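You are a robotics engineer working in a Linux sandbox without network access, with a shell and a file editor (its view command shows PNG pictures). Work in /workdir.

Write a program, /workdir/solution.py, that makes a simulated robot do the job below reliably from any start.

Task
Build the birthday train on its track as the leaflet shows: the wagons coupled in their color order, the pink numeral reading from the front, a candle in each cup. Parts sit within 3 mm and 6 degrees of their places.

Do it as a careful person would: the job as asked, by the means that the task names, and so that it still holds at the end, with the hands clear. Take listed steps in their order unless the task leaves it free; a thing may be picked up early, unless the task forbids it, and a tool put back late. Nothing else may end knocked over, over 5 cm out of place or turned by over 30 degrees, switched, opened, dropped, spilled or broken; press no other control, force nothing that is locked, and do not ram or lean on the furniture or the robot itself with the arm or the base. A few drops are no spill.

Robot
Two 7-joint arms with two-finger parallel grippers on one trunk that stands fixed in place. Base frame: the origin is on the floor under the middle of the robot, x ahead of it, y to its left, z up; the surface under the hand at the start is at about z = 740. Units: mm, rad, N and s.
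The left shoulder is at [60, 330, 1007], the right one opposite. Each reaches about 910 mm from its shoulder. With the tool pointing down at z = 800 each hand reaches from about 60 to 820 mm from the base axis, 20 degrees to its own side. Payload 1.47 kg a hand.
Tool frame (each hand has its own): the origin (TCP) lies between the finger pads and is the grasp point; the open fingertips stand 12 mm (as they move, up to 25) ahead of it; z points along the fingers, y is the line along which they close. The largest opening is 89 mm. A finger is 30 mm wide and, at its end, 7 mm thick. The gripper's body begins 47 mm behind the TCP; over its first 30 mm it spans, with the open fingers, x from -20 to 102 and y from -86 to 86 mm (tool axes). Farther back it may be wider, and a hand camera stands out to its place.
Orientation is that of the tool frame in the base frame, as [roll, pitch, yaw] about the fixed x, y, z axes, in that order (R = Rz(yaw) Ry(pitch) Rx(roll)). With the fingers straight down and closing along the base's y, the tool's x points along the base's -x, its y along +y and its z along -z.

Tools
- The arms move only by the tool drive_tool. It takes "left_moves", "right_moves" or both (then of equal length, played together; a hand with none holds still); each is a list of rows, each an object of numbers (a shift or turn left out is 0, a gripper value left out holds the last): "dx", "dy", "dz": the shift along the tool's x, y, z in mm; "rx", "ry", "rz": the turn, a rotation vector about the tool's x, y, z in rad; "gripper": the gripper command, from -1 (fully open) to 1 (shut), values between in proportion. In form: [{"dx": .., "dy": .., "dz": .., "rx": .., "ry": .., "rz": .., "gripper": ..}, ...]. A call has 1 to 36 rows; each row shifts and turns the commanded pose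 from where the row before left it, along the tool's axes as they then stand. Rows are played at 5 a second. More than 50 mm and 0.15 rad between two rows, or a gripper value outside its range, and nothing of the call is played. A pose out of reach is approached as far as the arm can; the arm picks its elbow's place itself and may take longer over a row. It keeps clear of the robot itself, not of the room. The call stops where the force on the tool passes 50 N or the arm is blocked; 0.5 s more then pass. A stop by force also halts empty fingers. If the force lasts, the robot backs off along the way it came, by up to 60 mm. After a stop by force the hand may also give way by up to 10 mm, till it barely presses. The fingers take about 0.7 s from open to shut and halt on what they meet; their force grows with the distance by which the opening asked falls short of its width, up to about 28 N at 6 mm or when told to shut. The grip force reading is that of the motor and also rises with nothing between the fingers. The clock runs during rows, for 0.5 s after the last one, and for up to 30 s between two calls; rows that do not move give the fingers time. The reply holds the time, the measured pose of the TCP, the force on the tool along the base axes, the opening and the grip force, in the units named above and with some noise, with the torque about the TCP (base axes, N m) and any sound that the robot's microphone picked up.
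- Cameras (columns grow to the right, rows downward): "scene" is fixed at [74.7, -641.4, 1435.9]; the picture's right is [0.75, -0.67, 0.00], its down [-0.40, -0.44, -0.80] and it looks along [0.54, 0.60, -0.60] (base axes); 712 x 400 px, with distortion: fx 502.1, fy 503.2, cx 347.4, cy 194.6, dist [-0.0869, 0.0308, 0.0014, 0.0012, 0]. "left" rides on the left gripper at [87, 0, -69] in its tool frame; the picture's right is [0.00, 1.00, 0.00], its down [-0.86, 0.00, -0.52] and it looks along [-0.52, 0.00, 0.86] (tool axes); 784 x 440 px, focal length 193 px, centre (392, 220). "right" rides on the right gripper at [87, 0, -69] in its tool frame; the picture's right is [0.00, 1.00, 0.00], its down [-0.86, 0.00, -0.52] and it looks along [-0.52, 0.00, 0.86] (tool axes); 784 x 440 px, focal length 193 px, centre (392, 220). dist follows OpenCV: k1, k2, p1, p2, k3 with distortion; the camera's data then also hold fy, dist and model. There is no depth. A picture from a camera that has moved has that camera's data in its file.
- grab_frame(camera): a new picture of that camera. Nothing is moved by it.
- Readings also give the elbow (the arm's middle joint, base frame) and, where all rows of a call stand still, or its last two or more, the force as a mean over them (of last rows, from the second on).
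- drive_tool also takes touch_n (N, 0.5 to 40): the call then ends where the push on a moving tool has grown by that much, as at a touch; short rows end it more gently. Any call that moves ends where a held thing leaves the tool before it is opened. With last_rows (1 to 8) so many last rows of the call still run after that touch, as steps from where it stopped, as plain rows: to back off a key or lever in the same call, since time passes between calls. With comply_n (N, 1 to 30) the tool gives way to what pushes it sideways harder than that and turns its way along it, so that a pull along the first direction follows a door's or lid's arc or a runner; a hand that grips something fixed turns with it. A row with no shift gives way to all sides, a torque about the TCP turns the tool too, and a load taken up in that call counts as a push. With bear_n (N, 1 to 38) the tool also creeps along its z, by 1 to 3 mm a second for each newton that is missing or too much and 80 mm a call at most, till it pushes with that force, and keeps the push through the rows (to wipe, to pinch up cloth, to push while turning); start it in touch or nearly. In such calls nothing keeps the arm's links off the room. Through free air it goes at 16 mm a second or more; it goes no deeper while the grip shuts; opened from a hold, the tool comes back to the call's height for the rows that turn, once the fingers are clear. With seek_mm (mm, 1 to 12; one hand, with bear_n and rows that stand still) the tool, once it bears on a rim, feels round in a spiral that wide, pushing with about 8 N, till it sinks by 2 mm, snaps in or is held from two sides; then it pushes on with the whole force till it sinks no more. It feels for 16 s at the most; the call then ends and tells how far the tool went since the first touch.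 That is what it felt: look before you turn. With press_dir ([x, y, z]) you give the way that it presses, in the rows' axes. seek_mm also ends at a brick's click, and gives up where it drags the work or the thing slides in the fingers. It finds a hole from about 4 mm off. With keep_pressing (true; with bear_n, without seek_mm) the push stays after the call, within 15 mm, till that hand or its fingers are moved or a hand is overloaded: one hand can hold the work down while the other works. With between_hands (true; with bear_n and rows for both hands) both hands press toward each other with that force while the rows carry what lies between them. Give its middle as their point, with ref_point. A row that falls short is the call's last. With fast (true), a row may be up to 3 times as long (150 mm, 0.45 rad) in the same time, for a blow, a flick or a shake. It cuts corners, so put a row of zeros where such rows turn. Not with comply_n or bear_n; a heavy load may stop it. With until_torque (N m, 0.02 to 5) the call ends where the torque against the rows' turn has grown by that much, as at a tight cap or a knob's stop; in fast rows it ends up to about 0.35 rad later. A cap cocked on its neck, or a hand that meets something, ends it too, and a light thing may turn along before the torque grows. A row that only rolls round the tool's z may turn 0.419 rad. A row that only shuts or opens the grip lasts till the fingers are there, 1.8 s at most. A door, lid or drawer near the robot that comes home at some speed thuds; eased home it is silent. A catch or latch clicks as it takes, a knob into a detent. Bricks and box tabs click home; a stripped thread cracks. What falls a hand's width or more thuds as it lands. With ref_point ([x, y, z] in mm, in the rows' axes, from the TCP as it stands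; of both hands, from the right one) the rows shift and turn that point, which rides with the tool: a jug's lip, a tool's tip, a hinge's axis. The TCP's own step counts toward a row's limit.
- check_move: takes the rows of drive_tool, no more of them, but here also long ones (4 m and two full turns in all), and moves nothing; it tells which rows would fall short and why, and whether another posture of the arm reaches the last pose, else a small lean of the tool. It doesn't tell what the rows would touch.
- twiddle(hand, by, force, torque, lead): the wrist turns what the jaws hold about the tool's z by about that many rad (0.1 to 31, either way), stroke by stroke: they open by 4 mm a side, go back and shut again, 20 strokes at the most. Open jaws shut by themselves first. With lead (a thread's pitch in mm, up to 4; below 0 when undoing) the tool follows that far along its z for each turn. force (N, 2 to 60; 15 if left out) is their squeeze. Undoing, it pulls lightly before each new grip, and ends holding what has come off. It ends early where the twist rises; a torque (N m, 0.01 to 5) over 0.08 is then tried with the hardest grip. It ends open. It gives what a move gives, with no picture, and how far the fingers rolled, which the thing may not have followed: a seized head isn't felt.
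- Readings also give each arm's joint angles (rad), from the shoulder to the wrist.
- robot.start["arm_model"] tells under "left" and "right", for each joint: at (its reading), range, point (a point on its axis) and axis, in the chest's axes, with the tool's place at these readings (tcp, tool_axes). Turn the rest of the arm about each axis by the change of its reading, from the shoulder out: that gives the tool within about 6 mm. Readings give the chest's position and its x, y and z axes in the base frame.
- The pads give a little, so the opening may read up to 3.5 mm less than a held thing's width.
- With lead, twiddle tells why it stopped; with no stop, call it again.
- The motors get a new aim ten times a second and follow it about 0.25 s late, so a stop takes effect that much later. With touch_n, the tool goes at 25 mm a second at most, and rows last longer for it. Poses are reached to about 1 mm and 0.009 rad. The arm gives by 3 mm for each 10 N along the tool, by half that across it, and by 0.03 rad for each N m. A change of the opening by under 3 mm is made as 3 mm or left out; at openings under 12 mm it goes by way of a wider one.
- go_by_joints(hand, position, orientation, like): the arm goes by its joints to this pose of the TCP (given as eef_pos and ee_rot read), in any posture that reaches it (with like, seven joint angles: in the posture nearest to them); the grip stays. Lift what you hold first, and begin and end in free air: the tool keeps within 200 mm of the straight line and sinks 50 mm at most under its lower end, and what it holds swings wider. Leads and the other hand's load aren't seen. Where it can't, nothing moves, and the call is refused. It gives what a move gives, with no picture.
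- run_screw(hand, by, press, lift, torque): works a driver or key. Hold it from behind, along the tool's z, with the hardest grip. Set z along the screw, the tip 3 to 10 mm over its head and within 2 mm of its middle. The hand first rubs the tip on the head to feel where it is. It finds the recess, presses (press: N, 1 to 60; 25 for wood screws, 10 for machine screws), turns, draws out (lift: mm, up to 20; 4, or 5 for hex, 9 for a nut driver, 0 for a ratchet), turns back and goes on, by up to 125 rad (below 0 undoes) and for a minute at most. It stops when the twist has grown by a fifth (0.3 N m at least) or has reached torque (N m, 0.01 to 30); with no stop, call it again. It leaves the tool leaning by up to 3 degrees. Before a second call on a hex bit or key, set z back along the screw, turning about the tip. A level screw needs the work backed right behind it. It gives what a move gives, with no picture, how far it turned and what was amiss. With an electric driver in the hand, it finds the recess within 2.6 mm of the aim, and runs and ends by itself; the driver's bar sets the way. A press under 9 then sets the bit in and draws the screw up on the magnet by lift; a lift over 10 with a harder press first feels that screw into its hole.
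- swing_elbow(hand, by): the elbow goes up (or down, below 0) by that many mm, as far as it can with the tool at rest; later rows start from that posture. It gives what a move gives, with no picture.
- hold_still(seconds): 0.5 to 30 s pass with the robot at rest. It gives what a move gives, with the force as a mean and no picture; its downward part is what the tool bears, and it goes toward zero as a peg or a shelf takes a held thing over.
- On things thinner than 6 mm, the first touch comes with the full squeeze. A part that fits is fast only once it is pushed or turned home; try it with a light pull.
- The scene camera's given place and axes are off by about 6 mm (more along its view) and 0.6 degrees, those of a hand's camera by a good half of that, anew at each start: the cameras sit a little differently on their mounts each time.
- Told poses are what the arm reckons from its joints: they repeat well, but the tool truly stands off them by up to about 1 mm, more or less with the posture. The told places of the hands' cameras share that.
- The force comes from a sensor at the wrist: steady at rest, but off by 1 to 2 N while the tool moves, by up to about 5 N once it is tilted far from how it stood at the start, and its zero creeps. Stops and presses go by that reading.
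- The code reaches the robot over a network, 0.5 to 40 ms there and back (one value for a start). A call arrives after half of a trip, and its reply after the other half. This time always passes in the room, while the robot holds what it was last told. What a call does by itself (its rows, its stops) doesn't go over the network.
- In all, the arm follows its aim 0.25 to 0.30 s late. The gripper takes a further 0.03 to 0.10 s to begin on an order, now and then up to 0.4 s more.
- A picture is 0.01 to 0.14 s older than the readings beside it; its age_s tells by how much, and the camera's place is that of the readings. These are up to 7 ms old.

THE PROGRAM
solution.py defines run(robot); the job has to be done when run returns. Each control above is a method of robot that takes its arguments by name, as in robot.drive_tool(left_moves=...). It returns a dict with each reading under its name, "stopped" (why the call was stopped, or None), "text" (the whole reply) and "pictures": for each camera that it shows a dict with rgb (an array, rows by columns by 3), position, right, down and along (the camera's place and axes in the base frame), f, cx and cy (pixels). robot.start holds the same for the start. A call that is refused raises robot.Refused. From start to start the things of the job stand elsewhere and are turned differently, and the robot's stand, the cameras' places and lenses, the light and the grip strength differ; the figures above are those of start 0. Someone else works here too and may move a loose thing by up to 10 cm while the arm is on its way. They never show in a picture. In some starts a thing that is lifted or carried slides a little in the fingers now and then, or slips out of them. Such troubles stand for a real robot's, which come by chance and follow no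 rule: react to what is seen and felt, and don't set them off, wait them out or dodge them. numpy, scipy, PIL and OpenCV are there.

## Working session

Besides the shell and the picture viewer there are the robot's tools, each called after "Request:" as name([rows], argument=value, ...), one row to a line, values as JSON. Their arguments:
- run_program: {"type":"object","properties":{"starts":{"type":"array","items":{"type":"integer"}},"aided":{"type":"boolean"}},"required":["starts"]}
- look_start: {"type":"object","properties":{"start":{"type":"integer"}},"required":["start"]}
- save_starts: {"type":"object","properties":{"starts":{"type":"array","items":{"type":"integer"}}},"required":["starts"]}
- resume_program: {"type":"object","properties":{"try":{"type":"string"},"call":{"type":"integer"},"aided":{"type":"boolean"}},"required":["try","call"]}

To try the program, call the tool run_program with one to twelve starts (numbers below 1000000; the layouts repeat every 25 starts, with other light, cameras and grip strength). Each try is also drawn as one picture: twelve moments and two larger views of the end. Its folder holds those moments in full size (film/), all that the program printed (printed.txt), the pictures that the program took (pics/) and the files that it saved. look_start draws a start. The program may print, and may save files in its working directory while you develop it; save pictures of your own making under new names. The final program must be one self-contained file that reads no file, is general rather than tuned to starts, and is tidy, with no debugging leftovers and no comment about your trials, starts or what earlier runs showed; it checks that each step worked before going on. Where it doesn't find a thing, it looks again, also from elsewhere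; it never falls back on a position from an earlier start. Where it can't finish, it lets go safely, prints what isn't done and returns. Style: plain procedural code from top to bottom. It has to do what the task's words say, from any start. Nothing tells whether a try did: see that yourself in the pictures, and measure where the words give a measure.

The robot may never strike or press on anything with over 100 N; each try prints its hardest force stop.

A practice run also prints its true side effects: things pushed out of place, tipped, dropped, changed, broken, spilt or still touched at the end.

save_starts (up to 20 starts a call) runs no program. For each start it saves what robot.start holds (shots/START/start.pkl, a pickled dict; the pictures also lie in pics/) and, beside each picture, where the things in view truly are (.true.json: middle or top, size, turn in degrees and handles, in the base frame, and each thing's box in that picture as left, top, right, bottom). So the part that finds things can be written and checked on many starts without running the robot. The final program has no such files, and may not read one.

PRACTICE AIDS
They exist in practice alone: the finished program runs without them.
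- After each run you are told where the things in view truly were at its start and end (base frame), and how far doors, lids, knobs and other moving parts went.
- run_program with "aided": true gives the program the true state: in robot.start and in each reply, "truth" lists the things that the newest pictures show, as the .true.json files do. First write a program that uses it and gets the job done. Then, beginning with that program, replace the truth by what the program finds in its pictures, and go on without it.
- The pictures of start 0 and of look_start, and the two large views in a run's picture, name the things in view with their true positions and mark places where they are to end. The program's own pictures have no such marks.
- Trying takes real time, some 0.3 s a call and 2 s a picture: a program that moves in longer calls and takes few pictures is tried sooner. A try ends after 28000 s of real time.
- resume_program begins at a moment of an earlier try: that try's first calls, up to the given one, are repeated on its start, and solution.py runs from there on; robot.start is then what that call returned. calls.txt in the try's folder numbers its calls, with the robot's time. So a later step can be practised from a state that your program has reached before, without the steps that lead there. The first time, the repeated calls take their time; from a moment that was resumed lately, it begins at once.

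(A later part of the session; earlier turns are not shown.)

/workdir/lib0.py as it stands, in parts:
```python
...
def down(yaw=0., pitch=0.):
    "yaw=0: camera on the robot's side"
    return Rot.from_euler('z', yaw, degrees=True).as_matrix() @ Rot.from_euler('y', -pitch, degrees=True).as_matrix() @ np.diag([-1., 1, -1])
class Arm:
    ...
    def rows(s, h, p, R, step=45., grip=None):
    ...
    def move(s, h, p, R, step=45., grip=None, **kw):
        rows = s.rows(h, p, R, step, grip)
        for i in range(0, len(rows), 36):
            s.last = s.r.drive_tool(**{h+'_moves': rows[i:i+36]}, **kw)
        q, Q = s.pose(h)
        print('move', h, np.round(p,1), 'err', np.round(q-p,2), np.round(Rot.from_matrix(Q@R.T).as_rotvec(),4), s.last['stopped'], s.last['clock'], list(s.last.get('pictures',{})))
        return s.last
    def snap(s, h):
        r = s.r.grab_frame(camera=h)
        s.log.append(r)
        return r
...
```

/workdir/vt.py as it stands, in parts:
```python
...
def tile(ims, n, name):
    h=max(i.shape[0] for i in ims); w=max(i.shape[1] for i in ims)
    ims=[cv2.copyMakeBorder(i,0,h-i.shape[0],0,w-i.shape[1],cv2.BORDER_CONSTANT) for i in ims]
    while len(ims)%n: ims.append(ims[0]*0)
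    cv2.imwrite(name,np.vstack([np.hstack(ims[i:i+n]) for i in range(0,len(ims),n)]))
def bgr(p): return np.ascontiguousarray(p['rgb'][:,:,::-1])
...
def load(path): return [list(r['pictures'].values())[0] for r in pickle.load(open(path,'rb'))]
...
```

View /workdir/view/a.png

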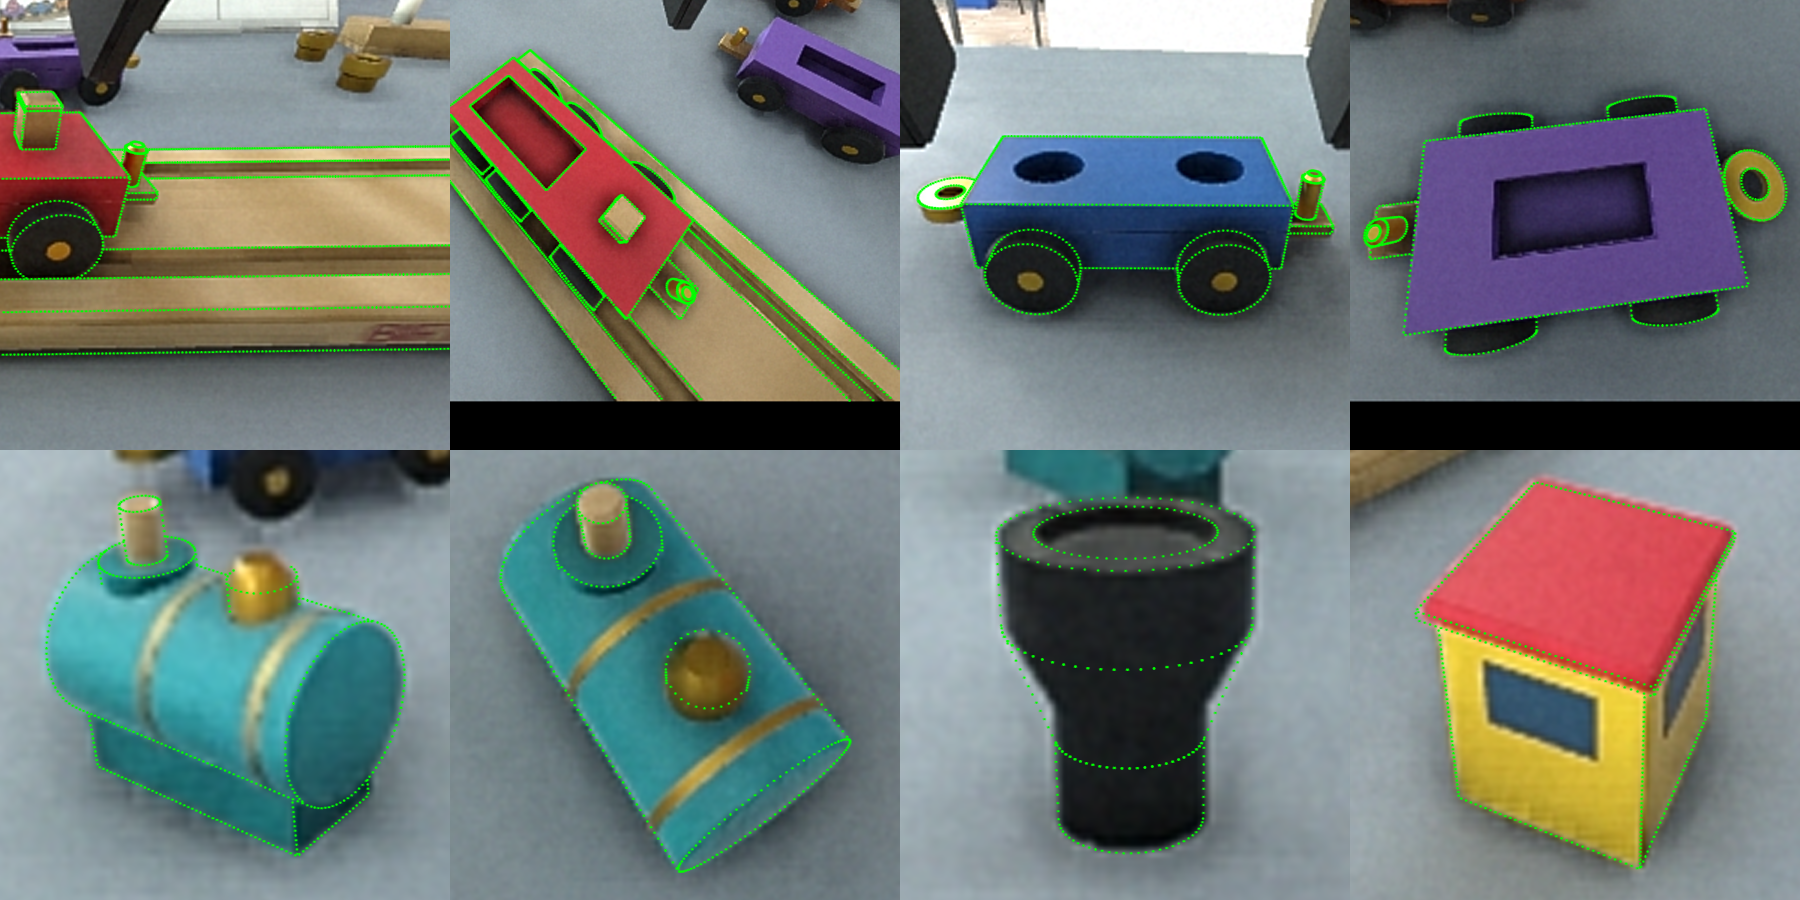

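```bash
cd /workdir; cat > solution.py <<'EOF'
import sys, os
sys.path.insert(0, '/workdir')
from lib0 import *
def run(robot):
    a = Arm(robot)
    def d(rows, **kw):
        a.last = robot.drive_tool(left_moves=rows, **kw); r=a.last
        print(r['clock'], len(rows), rows[0], r['left_eef_pos'], r['left_ee_rot'], r['left_force'], r['left_finger_gap'], r['left_grasp_force'], r['stopped'])
    a.move('right', [400,-400,1000], down())
    a.move('left', [400,100,800], down())
    for i in range(3): d([{}])
    for i in range(8): d([dict(dx=0.3)])
    for i in range(4): d([dict(dx=-0.3)])
    for i in range(6): d([dict(dy=0.3)])
    for i in range(4): d([dict(rx=0.002)])
    for i in range(4): d([dict(rx=-0.002)])
    for i in range(2): d([dict(dz=10)]); d([dict(dz=-10)])
    for i in range(2): d([dict(dz=1)]*10); d([dict(dz=-1)]*10)
    for i in range(6): d([dict(dz=2)])
    d([dict(dz=-12)])
    for g in (-1,-0.5,0,0.25,0.5,0.75,1):
        d([dict(gripper=g)]); a.snap('left')
        d([dict(dz=2)]*22, touch_n=3); print(a.last['text'].split('\n')[0:1], [l for l in a.last['text'].split('\n') if ':' not in l or not l.startswith(('left','right','chest','clock'))])
        d([{},{}])
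        a.move('left', [400,100,785], down())
    pickle.dump(a.log, open('log.pkl','wb'))
EOF
```

```text
(no output)
```

Request:
run_program(starts=[0])

```text
start 0: the program ran to its end; ended at 88 s after 81 calls; force stops 0; side effects: none; picture: runs/007_start0/film.png
truly, at the start (base frame, mm): train track middle [528.0, 102.0, 768.0], turned -90.0 degrees; engine boiler middle [616.0, 468.0, 767.0], turned -146.0 degrees; smoke stack middle [481.0, 456.0, 755.0], turned -81.0 degrees; engine cab middle [387.0, 248.0, 763.0], turned -161.0 degrees; purple wagon middle [669.0, 193.0, 755.0], turned 96.0 degrees; blue wagon middle [751.0, 406.0, 755.0], turned -85.0 degrees; orange wagon middle [755.0, 257.0, 755.0], turned -88.0 degrees; number four middle [612.0, -371.0, 772.0], turned 24.0 degrees; candle cup middle [732.0, -25.0, 750.0], turned -101.0 degrees; birthday candle middle [753.0, -105.0, 781.0], turned -110.0 degrees; candle cup middle [671.0, -6.0, 750.0], turned -74.0 degrees; birthday candle middle [737.0, -153.0, 781.0], turned -110.0 degrees; candle cup middle [609.0, -206.0, 750.0], turned -95.0 degrees; birthday candle middle [720.0, -200.0, 781.0], turned -110.0 degrees; candle cup middle [547.0, -270.0, 750.0], turned -71.0 degrees; birthday candle middle [703.0, -247.0, 781.0], turned -110.0 degrees
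truly, at the end (base frame, mm): train track middle [528.0, 102.0, 768.0], turned -90.0 degrees; engine boiler middle [616.0, 468.0, 767.0], turned -146.0 degrees; smoke stack middle [481.0, 456.0, 755.0], turned -81.0 degrees; engine cab middle [387.0, 248.0, 763.0], turned -161.0 degrees; purple wagon middle [669.0, 193.0, 755.0], turned 96.0 degrees; blue wagon middle [751.0, 406.0, 755.0], turned -85.0 degrees; orange wagon middle [755.0, 257.0, 755.0], turned -88.0 degrees; number four middle [612.0, -371.0, 772.0], turned 24.0 degrees; candle cup middle [732.0, -25.0, 750.0], turned -101.0 degrees; candle cup middle [671.0, -6.0, 750.0], turned -74.0 degrees; candle cup middle [609.0, -206.0, 750.0], turned -95.0 degrees; birthday candle middle [720.0, -200.0, 781.0], turned -110.0 degrees; candle cup middle [547.0, -270.0, 750.0], turned -71.0 degrees; birthday candle middle [703.0, -247.0, 781.0], turned -110.0 degrees; candle block middle [728.0, -176.0, 751.0], turned -110.0 degrees
row's line, as far along as the tool got
['clock: 69.1'] ["stopped in row 12 (left hand): the force on the tool changed by as much as was asked; the commanded pose now lies on the row's line, as far along as the tool got"]
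70.1 2 {} [400.1, 99.4, 765.0] [3.136, -0.003, 3.141] [0.0, 0.0, 0.3] 32.8 0.0 None
move left [400 100 785] err [-0.3  0.4  0.2] [ 0.0006 -0.004  -0.0006] None 70.8 []
71.8 1 {'gripper': 0.5} [399.8, 100.5, 784.9] [3.141, 0.004, 3.141] [0.0, 0.1, 0.0] 22.0 0.1 None
74.7 22 {'dz': 2} [399.8, 100.3, 765.5] [3.141, 0.002, 3.141] [0.1, -0.1, 0.7] 22.0 0.2 stopped in row 12 (left hand): the force on the tool changed by as much as was asked; the commanded pose now lies on the row's line, as far along as the tool got
['clock: 74.7'] ["stopped in row 12 (left hand): the force on the tool changed by as much as was asked; the commanded pose now lies on the row's line, as far along as the tool got"]
75.7 2 {} [399.9, 100.5, 765.5] [3.141, 0.004, 3.141] [-0.1, -0.2, 0.2] 22.0 0.1 None
move left [400 100 785] err [-0.9  0.3 -0.2] [-0.0016  0.001  -0.0016] None 76.4 []
77.4 1 {'gripper': 0.75} [400.3, 100.0, 784.8] [-3.14, -0.005, 3.141] [0.1, -0.2, -0.1] 10.8 0.2 None
80.2 22 {'dz': 2} [400.3, 100.5, 765.3] [-3.14, -0.004, 3.141] [-0.2, -0.2, 0.0] 10.8 0.1 stopped in row 11 (left hand): the force on the tool changed by as much as was asked; the commanded pose now lies on the row's line, as far along as the tool got
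['clock: 80.2'] ["stopped in row 11 (left hand): the force on the tool changed by as much as was asked; the commanded pose now lies on the row's line, as far along as the tool got"]
81.2 2 {} [400.2, 100.4, 765.3] [-3.14, -0.004, 3.141] [-0.2, -0.1, 0.2] 10.8 0.1 None
move left [400 100 785] err [ 0.1 -0.1 -0.3] [-0.0016  0.004  -0.0006] None 82.0 []
82.9 1 {'gripper': 1} [400.1, 99.9, 784.7] [-3.14, -0.004, 3.141] [-0.1, 0.0, -0.1] 0.0 22.8 None
85.9 22 {'dz': 2} [400.3, 100.5, 764.5] [-3.14, -0.004, 3.141] [-0.4, -0.1, 0.3] 0.0 22.7 stopped in row 12 (left hand): the force on the tool changed by as much as was asked; the commanded pose now lies on the row's line, as far along as the tool got
['clock: 85.9'] ["stopped in row 12 (left hand): the force on the tool changed by as much as was asked; the commanded pose now lies on the row's line, as far along as the tool got"]
86.9 2 {} [399.6, 99.6, 764.7] [-3.14, -0.004, 3.141] [0.0, -0.4, -0.1] 0.0 22.5 None
move left [400 100 785] err [-0.3 -0.2 -0.3] [ 0.0036 -0.003  -0.0016] None 87.7 []
```

```bash
cd /workdir; cat runs/007_start0/printed.txt | cut -c1-170
```

```text
move right [ 400 -400 1000] err [ 0.3  0.3 -0.1] [ 0.0016 -0.004  -0.0016] None 2.8 []
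move left [400 100 800] err [-0.8  0.7 -0.4] [ 0.0036  0.002  -0.0004] None 4.6 []
5.3 1 {} [399.5, 100.9, 799.5] [-3.141, 0.0, -3.141] [0.1, 0.2, -0.1] 88.8 0.1 None
6.1 1 {} [399.5, 100.9, 799.6] [-3.141, 0.0, -3.141] [0.0, 0.2, -0.1] 88.8 0.0 None
6.8 1 {} [399.5, 100.9, 799.6] [-3.141, 0.0, -3.141] [-0.1, 0.2, -0.2] 88.8 0.0 None
7.6 1 {'dx': 0.3} [399.5, 100.9, 799.6] [-3.141, 0.0, -3.141] [0.0, 0.2, -0.2] 88.8 0.1 None
8.4 1 {'dx': 0.3} [399.5, 100.9, 799.6] [-3.141, 0.0, -3.141] [-0.1, 0.3, -0.2] 88.8 0.0 None
9.1 1 {'dx': 0.3} [398.7, 99.9, 799.5] [-3.141, 0.0, -3.141] [0.0, 0.2, -0.3] 88.8 0.2 None
9.9 1 {'dx': 0.3} [398.8, 100.1, 799.5] [-3.141, 0.0, -3.141] [0.0, 0.2, -0.2] 88.8 0.2 None
10.7 1 {'dx': 0.3} [398.8, 100.1, 799.5] [-3.141, 0.0, -3.141] [0.0, 0.0, -0.2] 88.8 0.0 None
11.4 1 {'dx': 0.3} [398.0, 100.7, 799.4] [-3.141, 0.0, -3.141] [0.2, 0.2, -0.1] 88.8 0.0 None
12.2 1 {'dx': 0.3} [398.1, 100.6, 799.5] [-3.141, 0.0, -3.141] [0.0, 0.2, -0.1] 88.8 0.0 None
13.0 1 {'dx': 0.3} [397.2, 99.9, 799.7] [-3.141, 0.0, -3.141] [0.0, 0.0, -0.1] 88.8 0.1 None
13.7 1 {'dx': -0.3} [397.3, 100.0, 799.6] [-3.141, 0.0, -3.141] [0.0, 0.0, -0.1] 88.8 0.1 None
14.5 1 {'dx': -0.3} [398.1, 100.7, 799.4] [-3.141, 0.0, -3.141] [-0.1, 0.0, -0.3] 88.8 0.1 None
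15.2 1 {'dx': -0.3} [398.1, 100.7, 799.5] [-3.141, 0.0, -3.141] [-0.1, 0.0, -0.3] 88.8 0.0 None
16.0 1 {'dx': -0.3} [398.1, 100.7, 799.5] [-3.141, 0.0, -3.141] [-0.1, 0.0, -0.3] 88.8 0.0 None
16.8 1 {'dy': 0.3} [398.1, 100.7, 799.5] [-3.141, 0.0, -3.141] [0.0, -0.1, -0.3] 88.8 0.0 None
17.5 1 {'dy': 0.3} [398.1, 100.7, 799.5] [-3.141, 0.0, -3.141] [-0.2, 0.0, -0.4] 88.8 0.1 None
18.3 1 {'dy': 0.3} [398.8, 101.6, 799.7] [-3.141, 0.0, -3.141] [0.0, 0.0, -0.5] 88.8 0.1 None
19.1 1 {'dy': 0.3} [398.7, 101.5, 799.7] [-3.141, 0.0, -3.141] [-0.1, 0.1, -0.4] 88.8 0.0 None
19.8 1 {'dy': 0.3} [398.7, 101.5, 799.7] [-3.141, 0.0, -3.141] [0.0, 0.0, -0.3] 88.8 0.2 None
20.6 1 {'dy': 0.3} [398.7, 101.5, 799.7] [-3.141, 0.0, -3.141] [0.1, 0.0, -0.4] 88.8 0.1 None
21.4 1 {'rx': 0.002} [398.7, 101.5, 799.7] [-3.141, 0.0, -3.141] [0.0, 0.0, -0.4] 88.8 0.0 None
22.1 1 {'rx': 0.002} [398.7, 101.5, 799.7] [-3.141, 0.0, -3.141] [0.0, 0.0, -0.4] 88.8 0.0 None
22.9 1 {'rx': 0.002} [398.7, 101.5, 799.7] [-3.141, 0.0, -3.141] [0.0, 0.0, -0.2] 88.8 0.1 None
23.6 1 {'rx': 0.002} [398.7, 101.5, 799.7] [-3.141, 0.0, -3.141] [0.1, 0.0, -0.4] 88.8 0.1 None
24.4 1 {'rx': -0.002} [398.7, 101.5, 799.7] [-3.141, 0.0, -3.141] [0.0, -0.1, -0.4] 88.8 0.0 None
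25.2 1 {'rx': -0.002} [398.7, 101.5, 799.6] [-3.141, 0.0, -3.141] [0.0, -0.1, -0.4] 88.8 0.1 None
25.9 1 {'rx': -0.002} [398.7, 101.5, 799.7] [-3.141, 0.0, -3.141] [0.0, 0.1, -0.4] 88.8 0.0 None
26.7 1 {'rx': -0.002} [398.7, 101.5, 799.7] [-3.141, 0.0, -3.141] [0.0, 0.0, -0.4] 88.8 0.1 None
27.4 1 {'dz': 10} [398.1, 102.0, 789.8] [-3.141, 0.0, -3.141] [-0.1, -0.1, 0.0] 88.8 0.0 None
28.4 1 {'dz': -10} [398.3, 102.3, 799.6] [-3.141, 0.0, -3.141] [0.3, -0.2, -0.3] 88.8 0.1 None
29.1 1 {'dz': 10} [398.6, 102.0, 789.8] [-3.141, 0.0, -3.141] [0.3, -0.3, -0.2] 88.8 0.0 None
29.9 1 {'dz': -10} [398.2, 102.1, 799.7] [-3.141, 0.0, -3.141] [0.2, 0.1, -0.4] 88.8 0.0 None
32.5 10 {'dz': 1} [398.6, 101.9, 789.6] [-3.141, 0.0, -3.141] [0.1, -0.1, 0.0] 88.8 0.1 None
35.0 10 {'dz': -1} [398.5, 102.2, 799.5] [-3.141, 0.0, -3.141] [-0.1, 0.0, -0.5] 88.8 0.0 None
37.6 10 {'dz': 1} [398.6, 101.9, 790.1] [-3.141, 0.0, -3.141] [0.0, 0.0, 0.0] 88.8 0.0 None
40.1 10 {'dz': -1} [398.5, 102.3, 800.1] [-3.141, 0.0, -3.141] [0.2, -0.2, -0.1] 88.8 0.0 None
40.9 1 {'dz': 2} [398.6, 102.2, 798.1] [-3.141, 0.0, -3.141] [0.0, -0.1, 0.1] 88.8 0.1 None
41.7 1 {'dz': 2} [398.6, 102.1, 795.8] [-3.141, 0.0, -3.141] [0.1, 0.0, 0.1] 88.8 0.1 None
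42.4 1 {'dz': 2} [398.7, 102.5, 793.4] [-3.141, 0.0, -3.141] [-0.2, 0.0, 0.2] 88.8 0.1 None
43.2 1 {'dz': 2} [398.8, 102.2, 792.2] [-3.141, 0.0, -3.141] [-0.1, 0.2, -0.1] 88.8 0.0 None
44.0 1 {'dz': 2} [398.7, 102.2, 790.1] [-3.141, 0.0, -3.141] [-0.2, 0.0, 0.0] 88.8 0.0 None
44.7 1 {'dz': 2} [398.7, 102.5, 788.0] [-3.141, 0.0, -3.141] [-0.1, 0.0, -0.1] 88.8 0.2 None
45.5 1 {'dz': -12} [398.6, 102.1, 800.3] [-3.141, 0.0, -3.141] [0.3, 0.0, 0.0] 88.8 0.0 None
46.2 1 {'gripper': -1} [398.9, 102.2, 800.2] [-3.141, 0.0, -3.141] [0.1, 0.0, -0.1] 88.8 0.2 None
51.2 22 {'dz': 2} [398.7, 102.5, 756.0] [-3.141, 0.0, -3.141] [0.1, 0.2, -0.1] 88.8 0.0 None
['clock: 51.2'] []
52.2 2 {} [398.7, 102.7, 756.1] [-3.141, 0.0, -3.141] [0.0, 0.1, 0.0] 88.8 0.1 None
move left [400 100 785] err [ 0.1 -0.2 -0.5] [-0.0006 -0.002   0.0006] None 53.1 []
54.1 1 {'gripper': -0.5} [400.0, 99.8, 784.4] [-3.141, 0.0, -3.141] [-0.2, -0.1, -0.1] 66.8 0.0 None
57.6 22 {'dz': 2} [400.1, 99.4, 759.6] [-3.141, 0.0, -3.141] [0.0, 0.4, 0.8] 66.8 0.0 stopped in row 15 (left hand): the force on the tool changed by as much as was asked
['clock: 57.6'] ["stopped in row 15 (left hand): the force on the tool changed by as much as was asked; the commanded pose now lies on the row's line, as far along as the
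58.5 2 {} [400.0, 99.3, 759.6] [-3.141, 0.0, -3.141] [0.2, 0.2, 0.5] 66.8 0.0 None
move left [400 100 785] err [-0.6  0.4  0.1] [-0.0006 -0.002   0.0016] None 59.3 []
60.5 1 {'gripper': 0} [399.5, 100.3, 784.7] [-3.141, 0.002, -3.141] [0.2, -0.1, -0.4] 44.0 0.0 None
63.5 22 {'dz': 2} [399.7, 100.3, 763.5] [-3.141, 0.002, -3.141] [-0.1, -0.2, 0.4] 44.0 0.1 stopped in row 12 (left hand): the force on the tool changed by as much as was 
['clock: 63.5'] ["stopped in row 12 (left hand): the force on the tool changed by as much as was asked; the commanded pose now lies on the row's line, as far along as the
64.5 2 {} [399.6, 100.3, 763.5] [-3.141, 0.002, -3.141] [0.1, -0.3, 0.1] 44.0 0.1 None
move left [400 100 785] err [ 0.  -0.6  0.2] [-0.0006 -0.002   0.0006] None 65.2 []
66.2 1 {'gripper': 0.25} [400.0, 99.4, 785.5] [3.136, -0.005, 3.141] [0.0, -0.3, -0.1] 32.8 0.0 None
69.1 22 {'dz': 2} [400.1, 99.5, 764.9] [3.136, -0.003, 3.141] [-0.3, 0.2, 0.6] 32.8 0.0 stopped in row 12 (left hand): the force on the tool changed by as much as was ask
['clock: 69.1'] ["stopped in row 12 (left hand): the force on the tool changed by as much as was asked; the commanded pose now lies on the row's line, as far along as the
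70.1 2 {} [400.1, 99.4, 765.0] [3.136, -0.003, 3.141] [0.0, 0.0, 0.3] 32.8 0.0 None
move left [400 100 785] err [-0.3  0.4  0.2] [ 0.0006 -0.004  -0.0006] None 70.8 []
71.8 1 {'gripper': 0.5} [399.8, 100.5, 784.9] [3.141, 0.004, 3.141] [0.0, 0.1, 0.0] 22.0 0.1 None
74.7 22 {'dz': 2} [399.8, 100.3, 765.5] [3.141, 0.002, 3.141] [0.1, -0.1, 0.7] 22.0 0.2 stopped in row 12 (left hand): the force on the tool changed by as much as was ask
['clock: 74.7'] ["stopped in row 12 (left hand): the force on the tool changed by as much as was asked; the commanded pose now lies on the row's line, as far along as the
75.7 2 {} [399.9, 100.5, 765.5] [3.141, 0.004, 3.141] [-0.1, -0.2, 0.2] 22.0 0.1 None
move left [400 100 785] err [-0.9  0.3 -0.2] [-0.0016  0.001  -0.0016] None 76.4 []
77.4 1 {'gripper': 0.75} [400.3, 100.0, 784.8] [-3.14, -0.005, 3.141] [0.1, -0.2, -0.1] 10.8 0.2 None
80.2 22 {'dz': 2} [400.3, 100.5, 765.3] [-3.14, -0.004, 3.141] [-0.2, -0.2, 0.0] 10.8 0.1 stopped in row 11 (left hand): the force on the tool changed by as much as was a
['clock: 80.2'] ["stopped in row 11 (left hand): the force on the tool changed by as much as was asked; the commanded pose now lies on the row's line, as far along as the
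81.2 2 {} [400.2, 100.4, 765.3] [-3.14, -0.004, 3.141] [-0.2, -0.1, 0.2] 10.8 0.1 None
move left [400 100 785] err [ 0.1 -0.1 -0.3] [-0.0016  0.004  -0.0006] None 82.0 []
82.9 1 {'gripper': 1} [400.1, 99.9, 784.7] [-3.14, -0.004, 3.141] [-0.1, 0.0, -0.1] 0.0 22.8 None
85.9 22 {'dz': 2} [400.3, 100.5, 764.5] [-3.14, -0.004, 3.141] [-0.4, -0.1, 0.3] 0.0 22.7 stopped in row 12 (left hand): the force on the tool changed by as much as was a
['clock: 85.9'] ["stopped in row 12 (left hand): the force on the tool changed by as much as was asked; the commanded pose now lies on the row's line, as far along as the
86.9 2 {} [399.6, 99.6, 764.7] [-3.14, -0.004, 3.141] [0.0, -0.4, -0.1] 0.0 22.5 None
move left [400 100 785] err [-0.3 -0.2 -0.3] [ 0.0036 -0.003  -0.0016] None 87.7 []
```

```bash
cd /workdir; cat > lib1.py <<'EOF'
from lib0 import *
def tip(g): return 25.4-55+np.sqrt(55**2-((g-18)/2)**2)
def gcmd(gap): return float(np.clip(1-gap/44.4,-1,1))
class Arm2(Arm):
    def __init__(s, robot):
        Arm.__init__(s, robot); s.cmd={h:s.meas(h) for h in ('left','right')}
    def meas(s,h): return Arm.pose(s,h)
    def pose(s,h): return s.cmd[h]
    def move(s,h,p,R=None,step=45.,grip=None,quiet=True,**kw):
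        p=np.array(p,float); p0,R0=s.cmd[h]; R=R0 if R is None else R
        rows=s.rows(h,p,R,step,grip)
        for i in range(0,len(rows),36):
            s.last=s.r.drive_tool(**{h+'_moves':rows[i:i+36]},**kw)
            if s.last['stopped']: break
        q,Q=s.meas(h)
        if s.last['stopped'] and 'touch_n' in kw:
            d=(p-p0)/np.linalg.norm(p-p0); s.cmd[h]=(p0+d*(d@(q-p0)),R)
        elif s.last['stopped'] or np.linalg.norm(q-p)>3 or 'bear_n' in kw:
            print('  !',h,np.round(p,1),np.round(q-p,1),s.last['stopped']); s.cmd[h]=(q,Q)
        else: s.cmd[h]=(p,R)
        return q
    def up(s,h,z): p=s.cmd[h][0].copy(); p[2]=z; return s.move(h,p)
    def grip(s,h,gap):
        s.last=s.r.drive_tool(**{h+'_moves':[dict(gripper=gcmd(gap))]}); return s.last[h+'_finger_gap'],s.last[h+'_grasp_force']
    def truth(s,name,cam='scene'):
        return [(t['centre'],t['yaw'],t['tilt']) for t in s.r.grab_frame(camera=cam)['truth'] if t['name']==name]
    def pick(s,h,xy,ztip,w,R,zs=880):
        s.up(h,zs); p=np.array([xy[0],xy[1],ztip+tip(w)])
        s.move(h,[p[0],p[1],zs],R,grip=gcmd(w+20)); s.move(h,p,R); q=s.meas(h)[0]; print('pick',np.round(q-p,1),s.grip(h,0),s.last[h+'_force']); s.snap(h)
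        s.up(h,zs); print(' lifted',s.last[h+'_finger_gap'],s.last[h+'_force']); s.snap(h); return p
    def taps(s,h,p,R,entry,offs,depth=4):
        "p: TCP when seated; entry: height of first contact over that"
        p=np.array(p,float); s.move(h,[p[0],p[1],s.cmd[h][0][2]],R)
        for o in offs:
            a=p+[o[0],o[1],entry+3]; q0=s.move(h,a,R); q=s.move(h,a-[0,0,3+depth],R,step=1.5,touch_n=2.5)
            print('  tap',o,'above',np.round(q0-p,1),'end',np.round(q-p,1),'F',s.last[h+'_force'],'STOP' if s.last['stopped'] else 'free'); s.move(h,a,R)
    def seat(s,h,p,R,entry,w,zs=880):
        p=np.array(p,float)
        for o in [(0,0),(0,0),(.5,0),(-.5,0),(0,.5),(0,-.5),(1,0),(-1,0),(0,1),(0,-1)]:
            a=p+[o[0],o[1],entry+3]; q=s.move(h,a,R); a[:2]-=(q-a)[:2]*.5; s.move(h,a,R); q=s.move(h,[a[0],a[1],p[2]-4],R,step=2,touch_n=4)
            print('  seat',o,np.round(q-p,1),s.last[h+'_force'],bool(s.last['stopped']))
            if q[2]-p[2]<entry-4: break
            s.move(h,a,R)
        s.snap(h); s.grip(h,w+12); s.up(h,zs); s.snap(h)
EOF
cat > solution.py <<'EOF'
import sys, os
sys.path.insert(0, '/workdir')
from lib1 import *
def dirn(d): return np.array([np.cos(np.radians(d)),np.sin(np.radians(d)),0])
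def show(a,yaws):
    for y in yaws:
        a.move('left',[450,20,960],down(y)); a.snap('right')
def run(robot):
    a = Arm2(robot); L='left'
    a.move('right', [450,-120,930], down(90-180+0,0)) if 0 else None
    a.move('right', [430,-150,900], down(30,0))
    a.move('right', [400,-60,880], down(30,0)) if 0 else None
    a.move('right', [400,-400,1000], down(0,0))
    ch=np.array([528.13,266.12,740]); u=dirn(-89.85)
    cross=[(x,0) for x in (-1.5,-1,1,1.5)]+[(0,x) for x in (-1.5,-1,1,1.5)]
    # boiler
    a.pick(L,(613.8,466.1),740+17,32,down(34))
    p=ch-20*u+[0,0,32+17+tip(32)]; R=down(90.15)
    a.taps(L,p,R,10,cross); a.seat(L,p,R,10,32)
    # cab
    a.pick(L,(387.5,247.4),740+34,40,down(109))
    p=ch+32*u+[0,0,42+34+tip(40)]
    a.taps(L,p,R,14,cross); a.seat(L,p,R,14,40)
    # stack
    a.pick(L,(481.2,455.9),740+19,25,down(0))
    p=ch-36*u+[0,0,32+43+19+tip(25)]; R=down(0)
    a.taps(L,p,R,10,cross); a.seat(L,p,R,10,25,900)
    # purple
    a.pick(L,(669.35,193.4),740+21.5,40,down(276.2),900) if 0 else None
    a.move(L,[600,200,900],down(130)); a.move(L,[600,200,900],down(200))
    a.pick(L,(669.35,193.4),740+21.5,40,down(276.2),900)
    a.move(L,[600,200,900],down(180))
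    p=ch+114*u+[0,0,12+21.5+tip(40)]; R=down(90.15)
    a.taps(L,p,R,10,[(x,0) for x in (-2.5,-1.5,1.5,2.5)]+[(0,x) for x in (-2.5,-1.5,1.5,2.5)]); a.seat(L,p,R,10,40,900)
    a.move(L,[528,230,880],down(0)); a.snap(L)
    pickle.dump(a.log, open('log.pkl','wb'))
EOF
```

```text
(no output)
```

Request:
run_program(starts=[0])

```text
start 0: the program ran to its end; ended at 207 s after 199 calls; force stops 0; side effects: none; picture: runs/008_start0/film.png
truly, at the start (base frame, mm): train track middle [528.0, 102.0, 768.0], turned -90.0 degrees; engine boiler middle [616.0, 468.0, 767.0], turned -146.0 degrees; smoke stack middle [481.0, 456.0, 755.0], turned -81.0 degrees; engine cab middle [387.0, 248.0, 763.0], turned -161.0 degrees; purple wagon middle [669.0, 193.0, 755.0], turned 96.0 degrees; blue wagon middle [751.0, 406.0, 755.0], turned -85.0 degrees; orange wagon middle [755.0, 257.0, 755.0], turned -88.0 degrees; number four middle [612.0, -371.0, 772.0], turned 24.0 degrees; candle cup middle [732.0, -25.0, 750.0], turned -101.0 degrees; birthday candle middle [753.0, -105.0, 781.0], turned -110.0 degrees; candle cup middle [671.0, -6.0, 750.0], turned -74.0 degrees; birthday candle middle [737.0, -153.0, 781.0], turned -110.0 degrees; candle cup middle [609.0, -206.0, 750.0], turned -95.0 degrees; birthday candle middle [720.0, -200.0, 781.0], turned -110.0 degrees; candle cup middle [547.0, -270.0, 750.0], turned -71.0 degrees; birthday candle middle [703.0, -247.0, 781.0], turned -110.0 degrees
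truly, at the end (base frame, mm): train track middle [528.0, 103.0, 768.0], turned -90.0 degrees; engine boiler middle [527.0, 289.0, 801.0], turned -90.0 degrees; smoke stack middle [527.0, 302.0, 832.0], turned -78.0 degrees; engine cab middle [528.0, 235.0, 805.0], turned -180.0 degrees; purple wagon middle [529.0, 153.0, 767.0], turned -90.0 degrees; blue wagon middle [751.0, 406.0, 755.0], turned -85.0 degrees; orange wagon middle [755.0, 257.0, 755.0], turned -88.0 degrees; number four middle [612.0, -371.0, 772.0], turned 24.0 degrees; candle cup middle [732.0, -25.0, 750.0], turned -101.0 degrees; birthday candle middle [753.0, -105.0, 781.0], turned -110.0 degrees; candle cup middle [671.0, -6.0, 750.0], turned -74.0 degrees; birthday candle middle [737.0, -153.0, 781.0], turned -110.0 degrees; candle cup middle [609.0, -206.0, 750.0], turned -95.0 degrees; birthday candle middle [720.0, -200.0, 781.0], turned -110.0 degrees; candle cup middle [547.0, -270.0, 750.0], turned -71.0 degrees; birthday candle middle [703.0, -247.0, 781.0], turned -110.0 degrees
 1) [0.1 0.7 9.1] [-0.2, -0.2, 0.5] True
  seat (0, -1) [ 0.2 -0.7  1.4] [-0.4, 0.3, 0.5] True
pick [0.1 0.4 0.7] (40.0, 27.6) [-0.2, -0.2, 0.1]
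 lifted 40.0 [0.0, -0.3, -0.5]
  tap (-1.5, 0) above [-0.9  0.8 16.9] end [-0.8  0.3 10.2] F [1.9, -0.7, -0.4] free
  tap (-1, 0) above [-1.1  0.4 17.2] end [-0.7  0.1 10. ] F [-0.2, -0.1, -0.6] free
  tap (1, 0) above [ 1.2  0.5 17. ] end [ 1.2  0.1 13.6] F [-0.1, -0.1, 0.0] STOP
  tap (1.5, 0) above [ 1.2  0.2 16.4] end [ 1.4  0.3 13.4] F [0.1, -0.1, -0.1] STOP
  tap (0, -1.5) above [-0.2 -0.7 17.4] end [ 0.1 -1.3 13.5] F [-0.1, -0.1, 0.0] STOP
  tap (0, -1) above [ 0.1 -1.1 17.4] end [ 0.4 -1.3 13.2] F [0.0, 0.1, -0.5] STOP
  tap (0, 1) above [ 0.2  1.6 17. ] end [ 0.5  1.1 12.7] F [-0.1, -0.3, 0.0] STOP
  tap (0, 1.5) above [ 0.2  0.9 16.9] end [ 0.5  1.  12.8] F [-0.2, -0.2, 0.1] STOP
  seat (0, 0) [-0.3  0.4 -0.6] [-0.1, -0.1, 0.1] True
pick [-0.2 -0.3 -0.4] (24.4, 28.1) [0.1, 0.0, -0.1]
 lifted 24.4 [0.2, 0.0, -0.2]
  tap (-1.5, 0) above [-0.8  0.4 13.1] end [-1.1  0.4  5.7] F [0.4, -0.4, -0.1] free
  tap (-1, 0) above [-1.4  0.2 12.8] end [-0.9  0.9  6.1] F [0.1, -0.5, -0.2] free
  tap (1, 0) above [ 1.4  0.5 13.1] end [ 1.7  0.5 11.8] F [-0.1, -0.1, 0.4] STOP
  tap (1.5, 0) above [ 1.6  0.5 12.6] end [ 1.9  0.4 11.8] F [-0.2, -0.4, 0.0] STOP
  tap (0, -1.5) above [ 0.4 -1.  12.9] end [ 0.7 -0.9 11.5] F [-0.1, -0.1, 0.4] STOP
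  tap (0, -1) above [ 0.8 -1.  12.2] end [ 0.6 -0.5 10.5] F [-0.1, -0.1, 0.0] STOP
  tap (0, 1) above [ 0.3  1.1 12.9] end [ 0.3  1.3 10.9] F [-0.3, -0.2, 0.0] STOP
  tap (0, 1.5) above [ 0.4  1.2 13.3] end [ 0.4  2.9 11.9] F [0.1, 0.0, 0.6] STOP
  seat (0, 0) [0.4 0.2 1.1] [0.1, -0.1, 0.6] True
pick [ 0.4  1.1 -0.7] (40.0, 27.8) [0.2, -0.2, 0.1]
 lifted 40.0 [0.2, -0.3, -0.5]
  tap (-2.5, 0) above [-2.7  0.1 12.5] end [-1.6  0.3  8.3] F [1.0, -0.5, -1.0] STOP
  tap (-1.5, 0) above [-1.4  1.2 13.8] end [-1.4  1.   6.1] F [0.0, -0.2, -0.6] free
  tap (1.5, 0) above [ 2.1  0.9 13.7] end [1.7 1.  9.9] F [-0.8, -0.2, 0.2] STOP
  tap (2.5, 0) above [ 2.5  0.4 12.4] end [ 2.6  0.2 10. ] F [-0.3, 0.1, -0.2] STOP
  tap (0, -2.5) above [ 0.6 -2.1 12.9] end [ 0.7 -1.3  9.2] F [-0.1, 0.5, 0.3] STOP
  tap (0, -1.5) above [ 0.3 -1.3 13.3] end [ 0.4 -0.7  6.3] F [0.2, 0.2, -0.6] free
  tap (0, 1.5) above [-0.1  2.6 12.6] end [0.7 2.  9.7] F [-0.3, -0.9, -0.4] STOP
  tap (0, 2.5) above [-0.5  2.8 12.3] end [ 0.7  2.7 12.2] F [0.0, -1.1, -0.6] STOP
  seat (0, 0) [ 0.1  0.4 -0.5] [0.0, 0.0, 0.6] True
```

```bash
cd /workdir; head -32 runs/008_start0/printed.txt | cut -c1-170
```

```text
pick [0.1 0.2 0.4] (31.6, 28.1) [0.1, -0.1, -0.1]
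 lifted 31.6 [0.1, -0.2, -0.3]
  tap (-1.5, 0) above [-1.4 -0.2 12.9] end [-1.3  0.2  9.8] F [0.1, 0.0, 0.3] STOP
  tap (-1, 0) above [-1.3 -0.  12.7] end [-0.9  0.4  9.7] F [0.2, -0.1, -0.3] STOP
  tap (1, 0) above [ 0.4  0.3 13.3] end [0.8 0.5 9.5] F [0.0, -0.1, 0.0] STOP
  tap (1.5, 0) above [ 1.8 -0.4 13.6] end [ 1.8 -0.3  9.6] F [0.1, 0.3, 0.3] STOP
  tap (0, -1.5) above [-0.1 -1.6 13. ] end [ 0.3 -2.   9.5] F [0.3, 0.3, 0.0] STOP
  tap (0, -1) above [ 0.  -1.5 13. ] end [-0.3 -1.4  6. ] F [-0.1, 0.0, -0.6] free
  tap (0, 1) above [ 0.2  0.9 12.8] end [0.4 1.  9.6] F [0.5, 0.0, 0.2] STOP
  tap (0, 1.5) above [ 0.2  1.  12.6] end [0.3 2.1 9.5] F [-0.2, 0.1, 0.6] STOP
  seat (0, 0) [-0.3  0.2  9.6] [0.1, 0.4, 0.5] True
  seat (0, 0) [0.3 0.1 9.2] [-0.5, 0.4, 0.6] True
  seat (0.5, 0) [0.7 0.5 9.7] [-0.1, 0.0, 0.5] True
  seat (-0.5, 0) [-0.4  0.6  9.5] [0.4, 0.3, 0.4] True
  seat (0, 0.5) [0.5 1.  9.5] [0.2, -0.1, -0.1] True
  seat (0, -0.5) [ 0.6 -0.8  9.6] [-0.2, -0.3, 0.0] True
  seat (1, 0) [1.3 0.1 9.5] [0.0, 0.1, 0.0] True
  seat (-1, 0) [-1.1 -0.7  9.5] [-0.2, -0.3, 0.6] True
  seat (0, 1) [0.1 0.7 9.1] [-0.2, -0.2, 0.5] True
  seat (0, -1) [ 0.2 -0.7  1.4] [-0.4, 0.3, 0.5] True
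pick [0.1 0.4 0.7] (40.0, 27.6) [-0.2, -0.2, 0.1]
 lifted 40.0 [0.0, -0.3, -0.5]
  tap (-1.5, 0) above [-0.9  0.8 16.9] end [-0.8  0.3 10.2] F [1.9, -0.7, -0.4] free
  tap (-1, 0) above [-1.1  0.4 17.2] end [-0.7  0.1 10. ] F [-0.2, -0.1, -0.6] free
  tap (1, 0) above [ 1.2  0.5 17. ] end [ 1.2  0.1 13.6] F [-0.1, -0.1, 0.0] STOP
  tap (1.5, 0) above [ 1.2  0.2 16.4] end [ 1.4  0.3 13.4] F [0.1, -0.1, -0.1] STOP
  tap (0, -1.5) above [-0.2 -0.7 17.4] end [ 0.1 -1.3 13.5] F [-0.1, -0.1, 0.0] STOP
  tap (0, -1) above [ 0.1 -1.1 17.4] end [ 0.4 -1.3 13.2] F [0.0, 0.1, -0.5] STOP
  tap (0, 1) above [ 0.2  1.6 17. ] end [ 0.5  1.1 12.7] F [-0.1, -0.3, 0.0] STOP
  tap (0, 1.5) above [ 0.2  0.9 16.9] end [ 0.5  1.  12.8] F [-0.2, -0.2, 0.1] STOP
  seat (0, 0) [-0.3  0.4 -0.6] [-0.1, -0.1, 0.1] True
pick [-0.2 -0.3 -0.4] (24.4, 28.1) [0.1, 0.0, -0.1]
```

```bash
cd /workdir; python3 -c "
from vt import *
P=load('runs/008_start0/log.pkl')
print(len(P))
tile([cv2.resize(bgr(P[i])[40:360,232:552][::-1,::-1],None,fx=1.45,fy=1.45,interpolation=cv2.INTER_CUBIC) for i in (1,2,5,6,9,10,13,16)],4,'view/a.png')
"
```

```text
17
```

View /workdir/view/a.png

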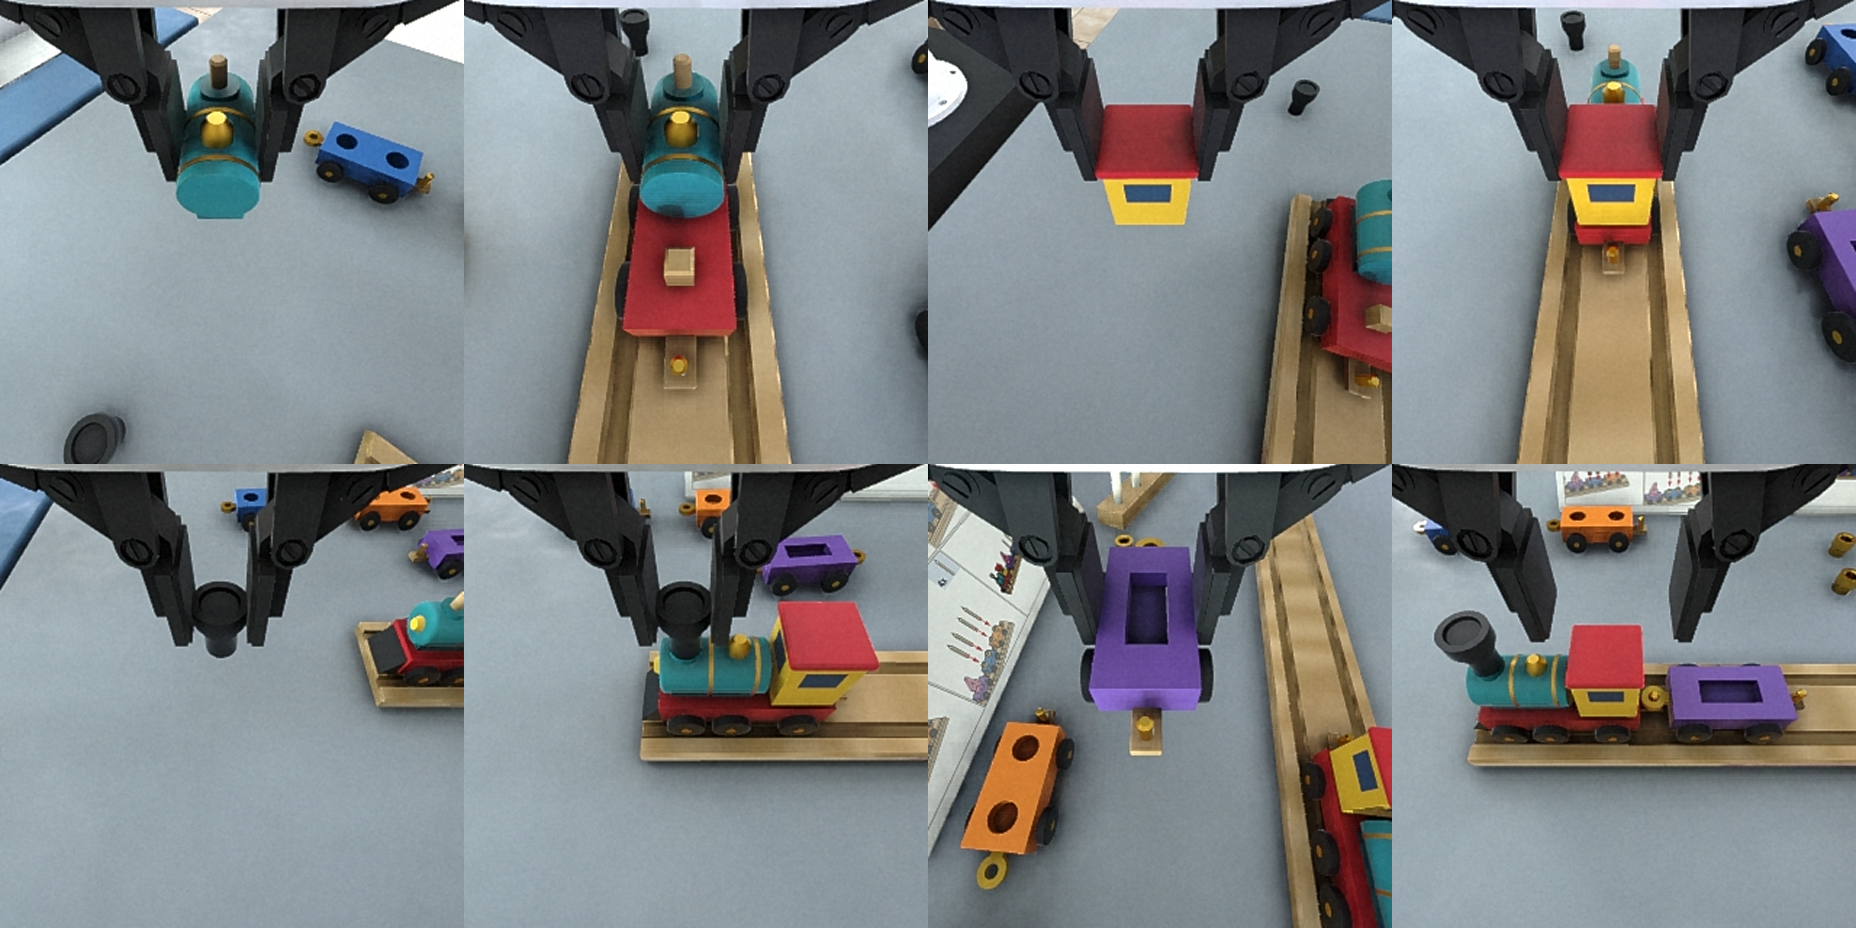

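```bash
cd /workdir; cat > solution.py <<'EOF'
import sys, os
sys.path.insert(0, '/workdir')
from lib1 import *
def dirn(d): return np.array([np.cos(np.radians(d)),np.sin(np.radians(d)),0])
def run(robot):
    a = Arm2(robot); L='left'; Rr='right'
    ch=np.array([528.0,266.7,740]); u=dirn(-89.85)
    cross=[(x,0) for x in (-1.2,1.2)]+[(0,x) for x in (-1.2,1.2)]
    a.pick(L,(751.9,405.4),740+21.5,40,down(95),900)
    p=ch+216*u+[0,0,12+21.5+tip(40)]; R=down(90.15)
    a.move(L,[p[0],p[1],900],R); a.seat(L,p,R,12,40,900)
    a.pick(L,(755,256),740+21.5,40,down(92),900)
    p=ch+318*u+[0,0,12+21.5+tip(40)]
    a.move(L,[p[0],p[1],900],R); a.seat(L,p,R,12,40,900)
    a.move(L,[450,450,950],down(30))
    for x,y,z,yaw,pitch in [(600,-50,850,0,0),(528,0,850,20,20),(528,0,850,-80,0),(500,-20,850,-170,0),(560,50,900,0,0)]:
        a.move(Rr,[x,y,900],down(yaw,pitch)); a.up(Rr,z); a.snap(Rr); a.up(Rr,900)
    a.pick(Rr,(612,-371),740+30,12,down(24),900)
    p=ch+114*u+[0,0,12+20+30+tip(12)]; R=down(-89.85)
    a.move(Rr,[p[0],p[1]-50,900],down(0)); a.snap(Rr)
    a.move(Rr,[p[0],p[1],900],R); a.taps(Rr,p,R,10,cross); a.seat(Rr,p,R,10,12,900)
    R=down(0)
    for k,(c,s) in enumerate([((671,-6),194),((609,-206),238),((547,-270),296)]):
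        a.pick(Rr,c,740+11,22,down(0),900)
        p=ch+s*u+[0,0,12+21+11+tip(22)]
        if k<2:
            a.taps(Rr,p,R,9,cross if k==0 else []); a.seat(Rr,p,R,9,22,900)
        else:
            a.move(Rr,[p[0]+1.5,p[1]+1,900],R); a.up(Rr,p[2]+11)
            a.last=r=robot.drive_tool(right_moves=[{}]*3,bear_n=8,seek_mm=4); print(r['text']); a.cmd[Rr]=a.meas(Rr); print(a.meas(Rr)[0]-p)
            a.snap(Rr); a.grip(Rr,34); a.up(Rr,900); a.snap(Rr)
    for k,(c,s) in enumerate([((703,-247),194),((720,-200),238),((737,-153),296)]):
        a.pick(Rr,c,746+40,12,down(-20),900)
        p=ch+s*u+[0,0,12+21+4+40+tip(12)]
        if k<2:
            a.taps(Rr,p,R,16,cross if k==0 else []); a.seat(Rr,p,R,16,12,900)
        else:
            a.move(Rr,[p[0]+2,p[1]+1.5,900],R); a.up(Rr,p[2]+18)
            a.last=r=robot.drive_tool(right_moves=[{}]*3,bear_n=8,seek_mm=4); print(r['text']); a.cmd[Rr]=a.meas(Rr); print(a.meas(Rr)[0]-p)
            a.snap(Rr); a.grip(Rr,24); a.up(Rr,900); a.snap(Rr)
    a.move(Rr,[480,0,900],down(0,25)); a.up(Rr,850); a.snap(Rr)
    pickle.dump(a.log, open('log.pkl','wb'))
EOF
```

```text
(no output)
```

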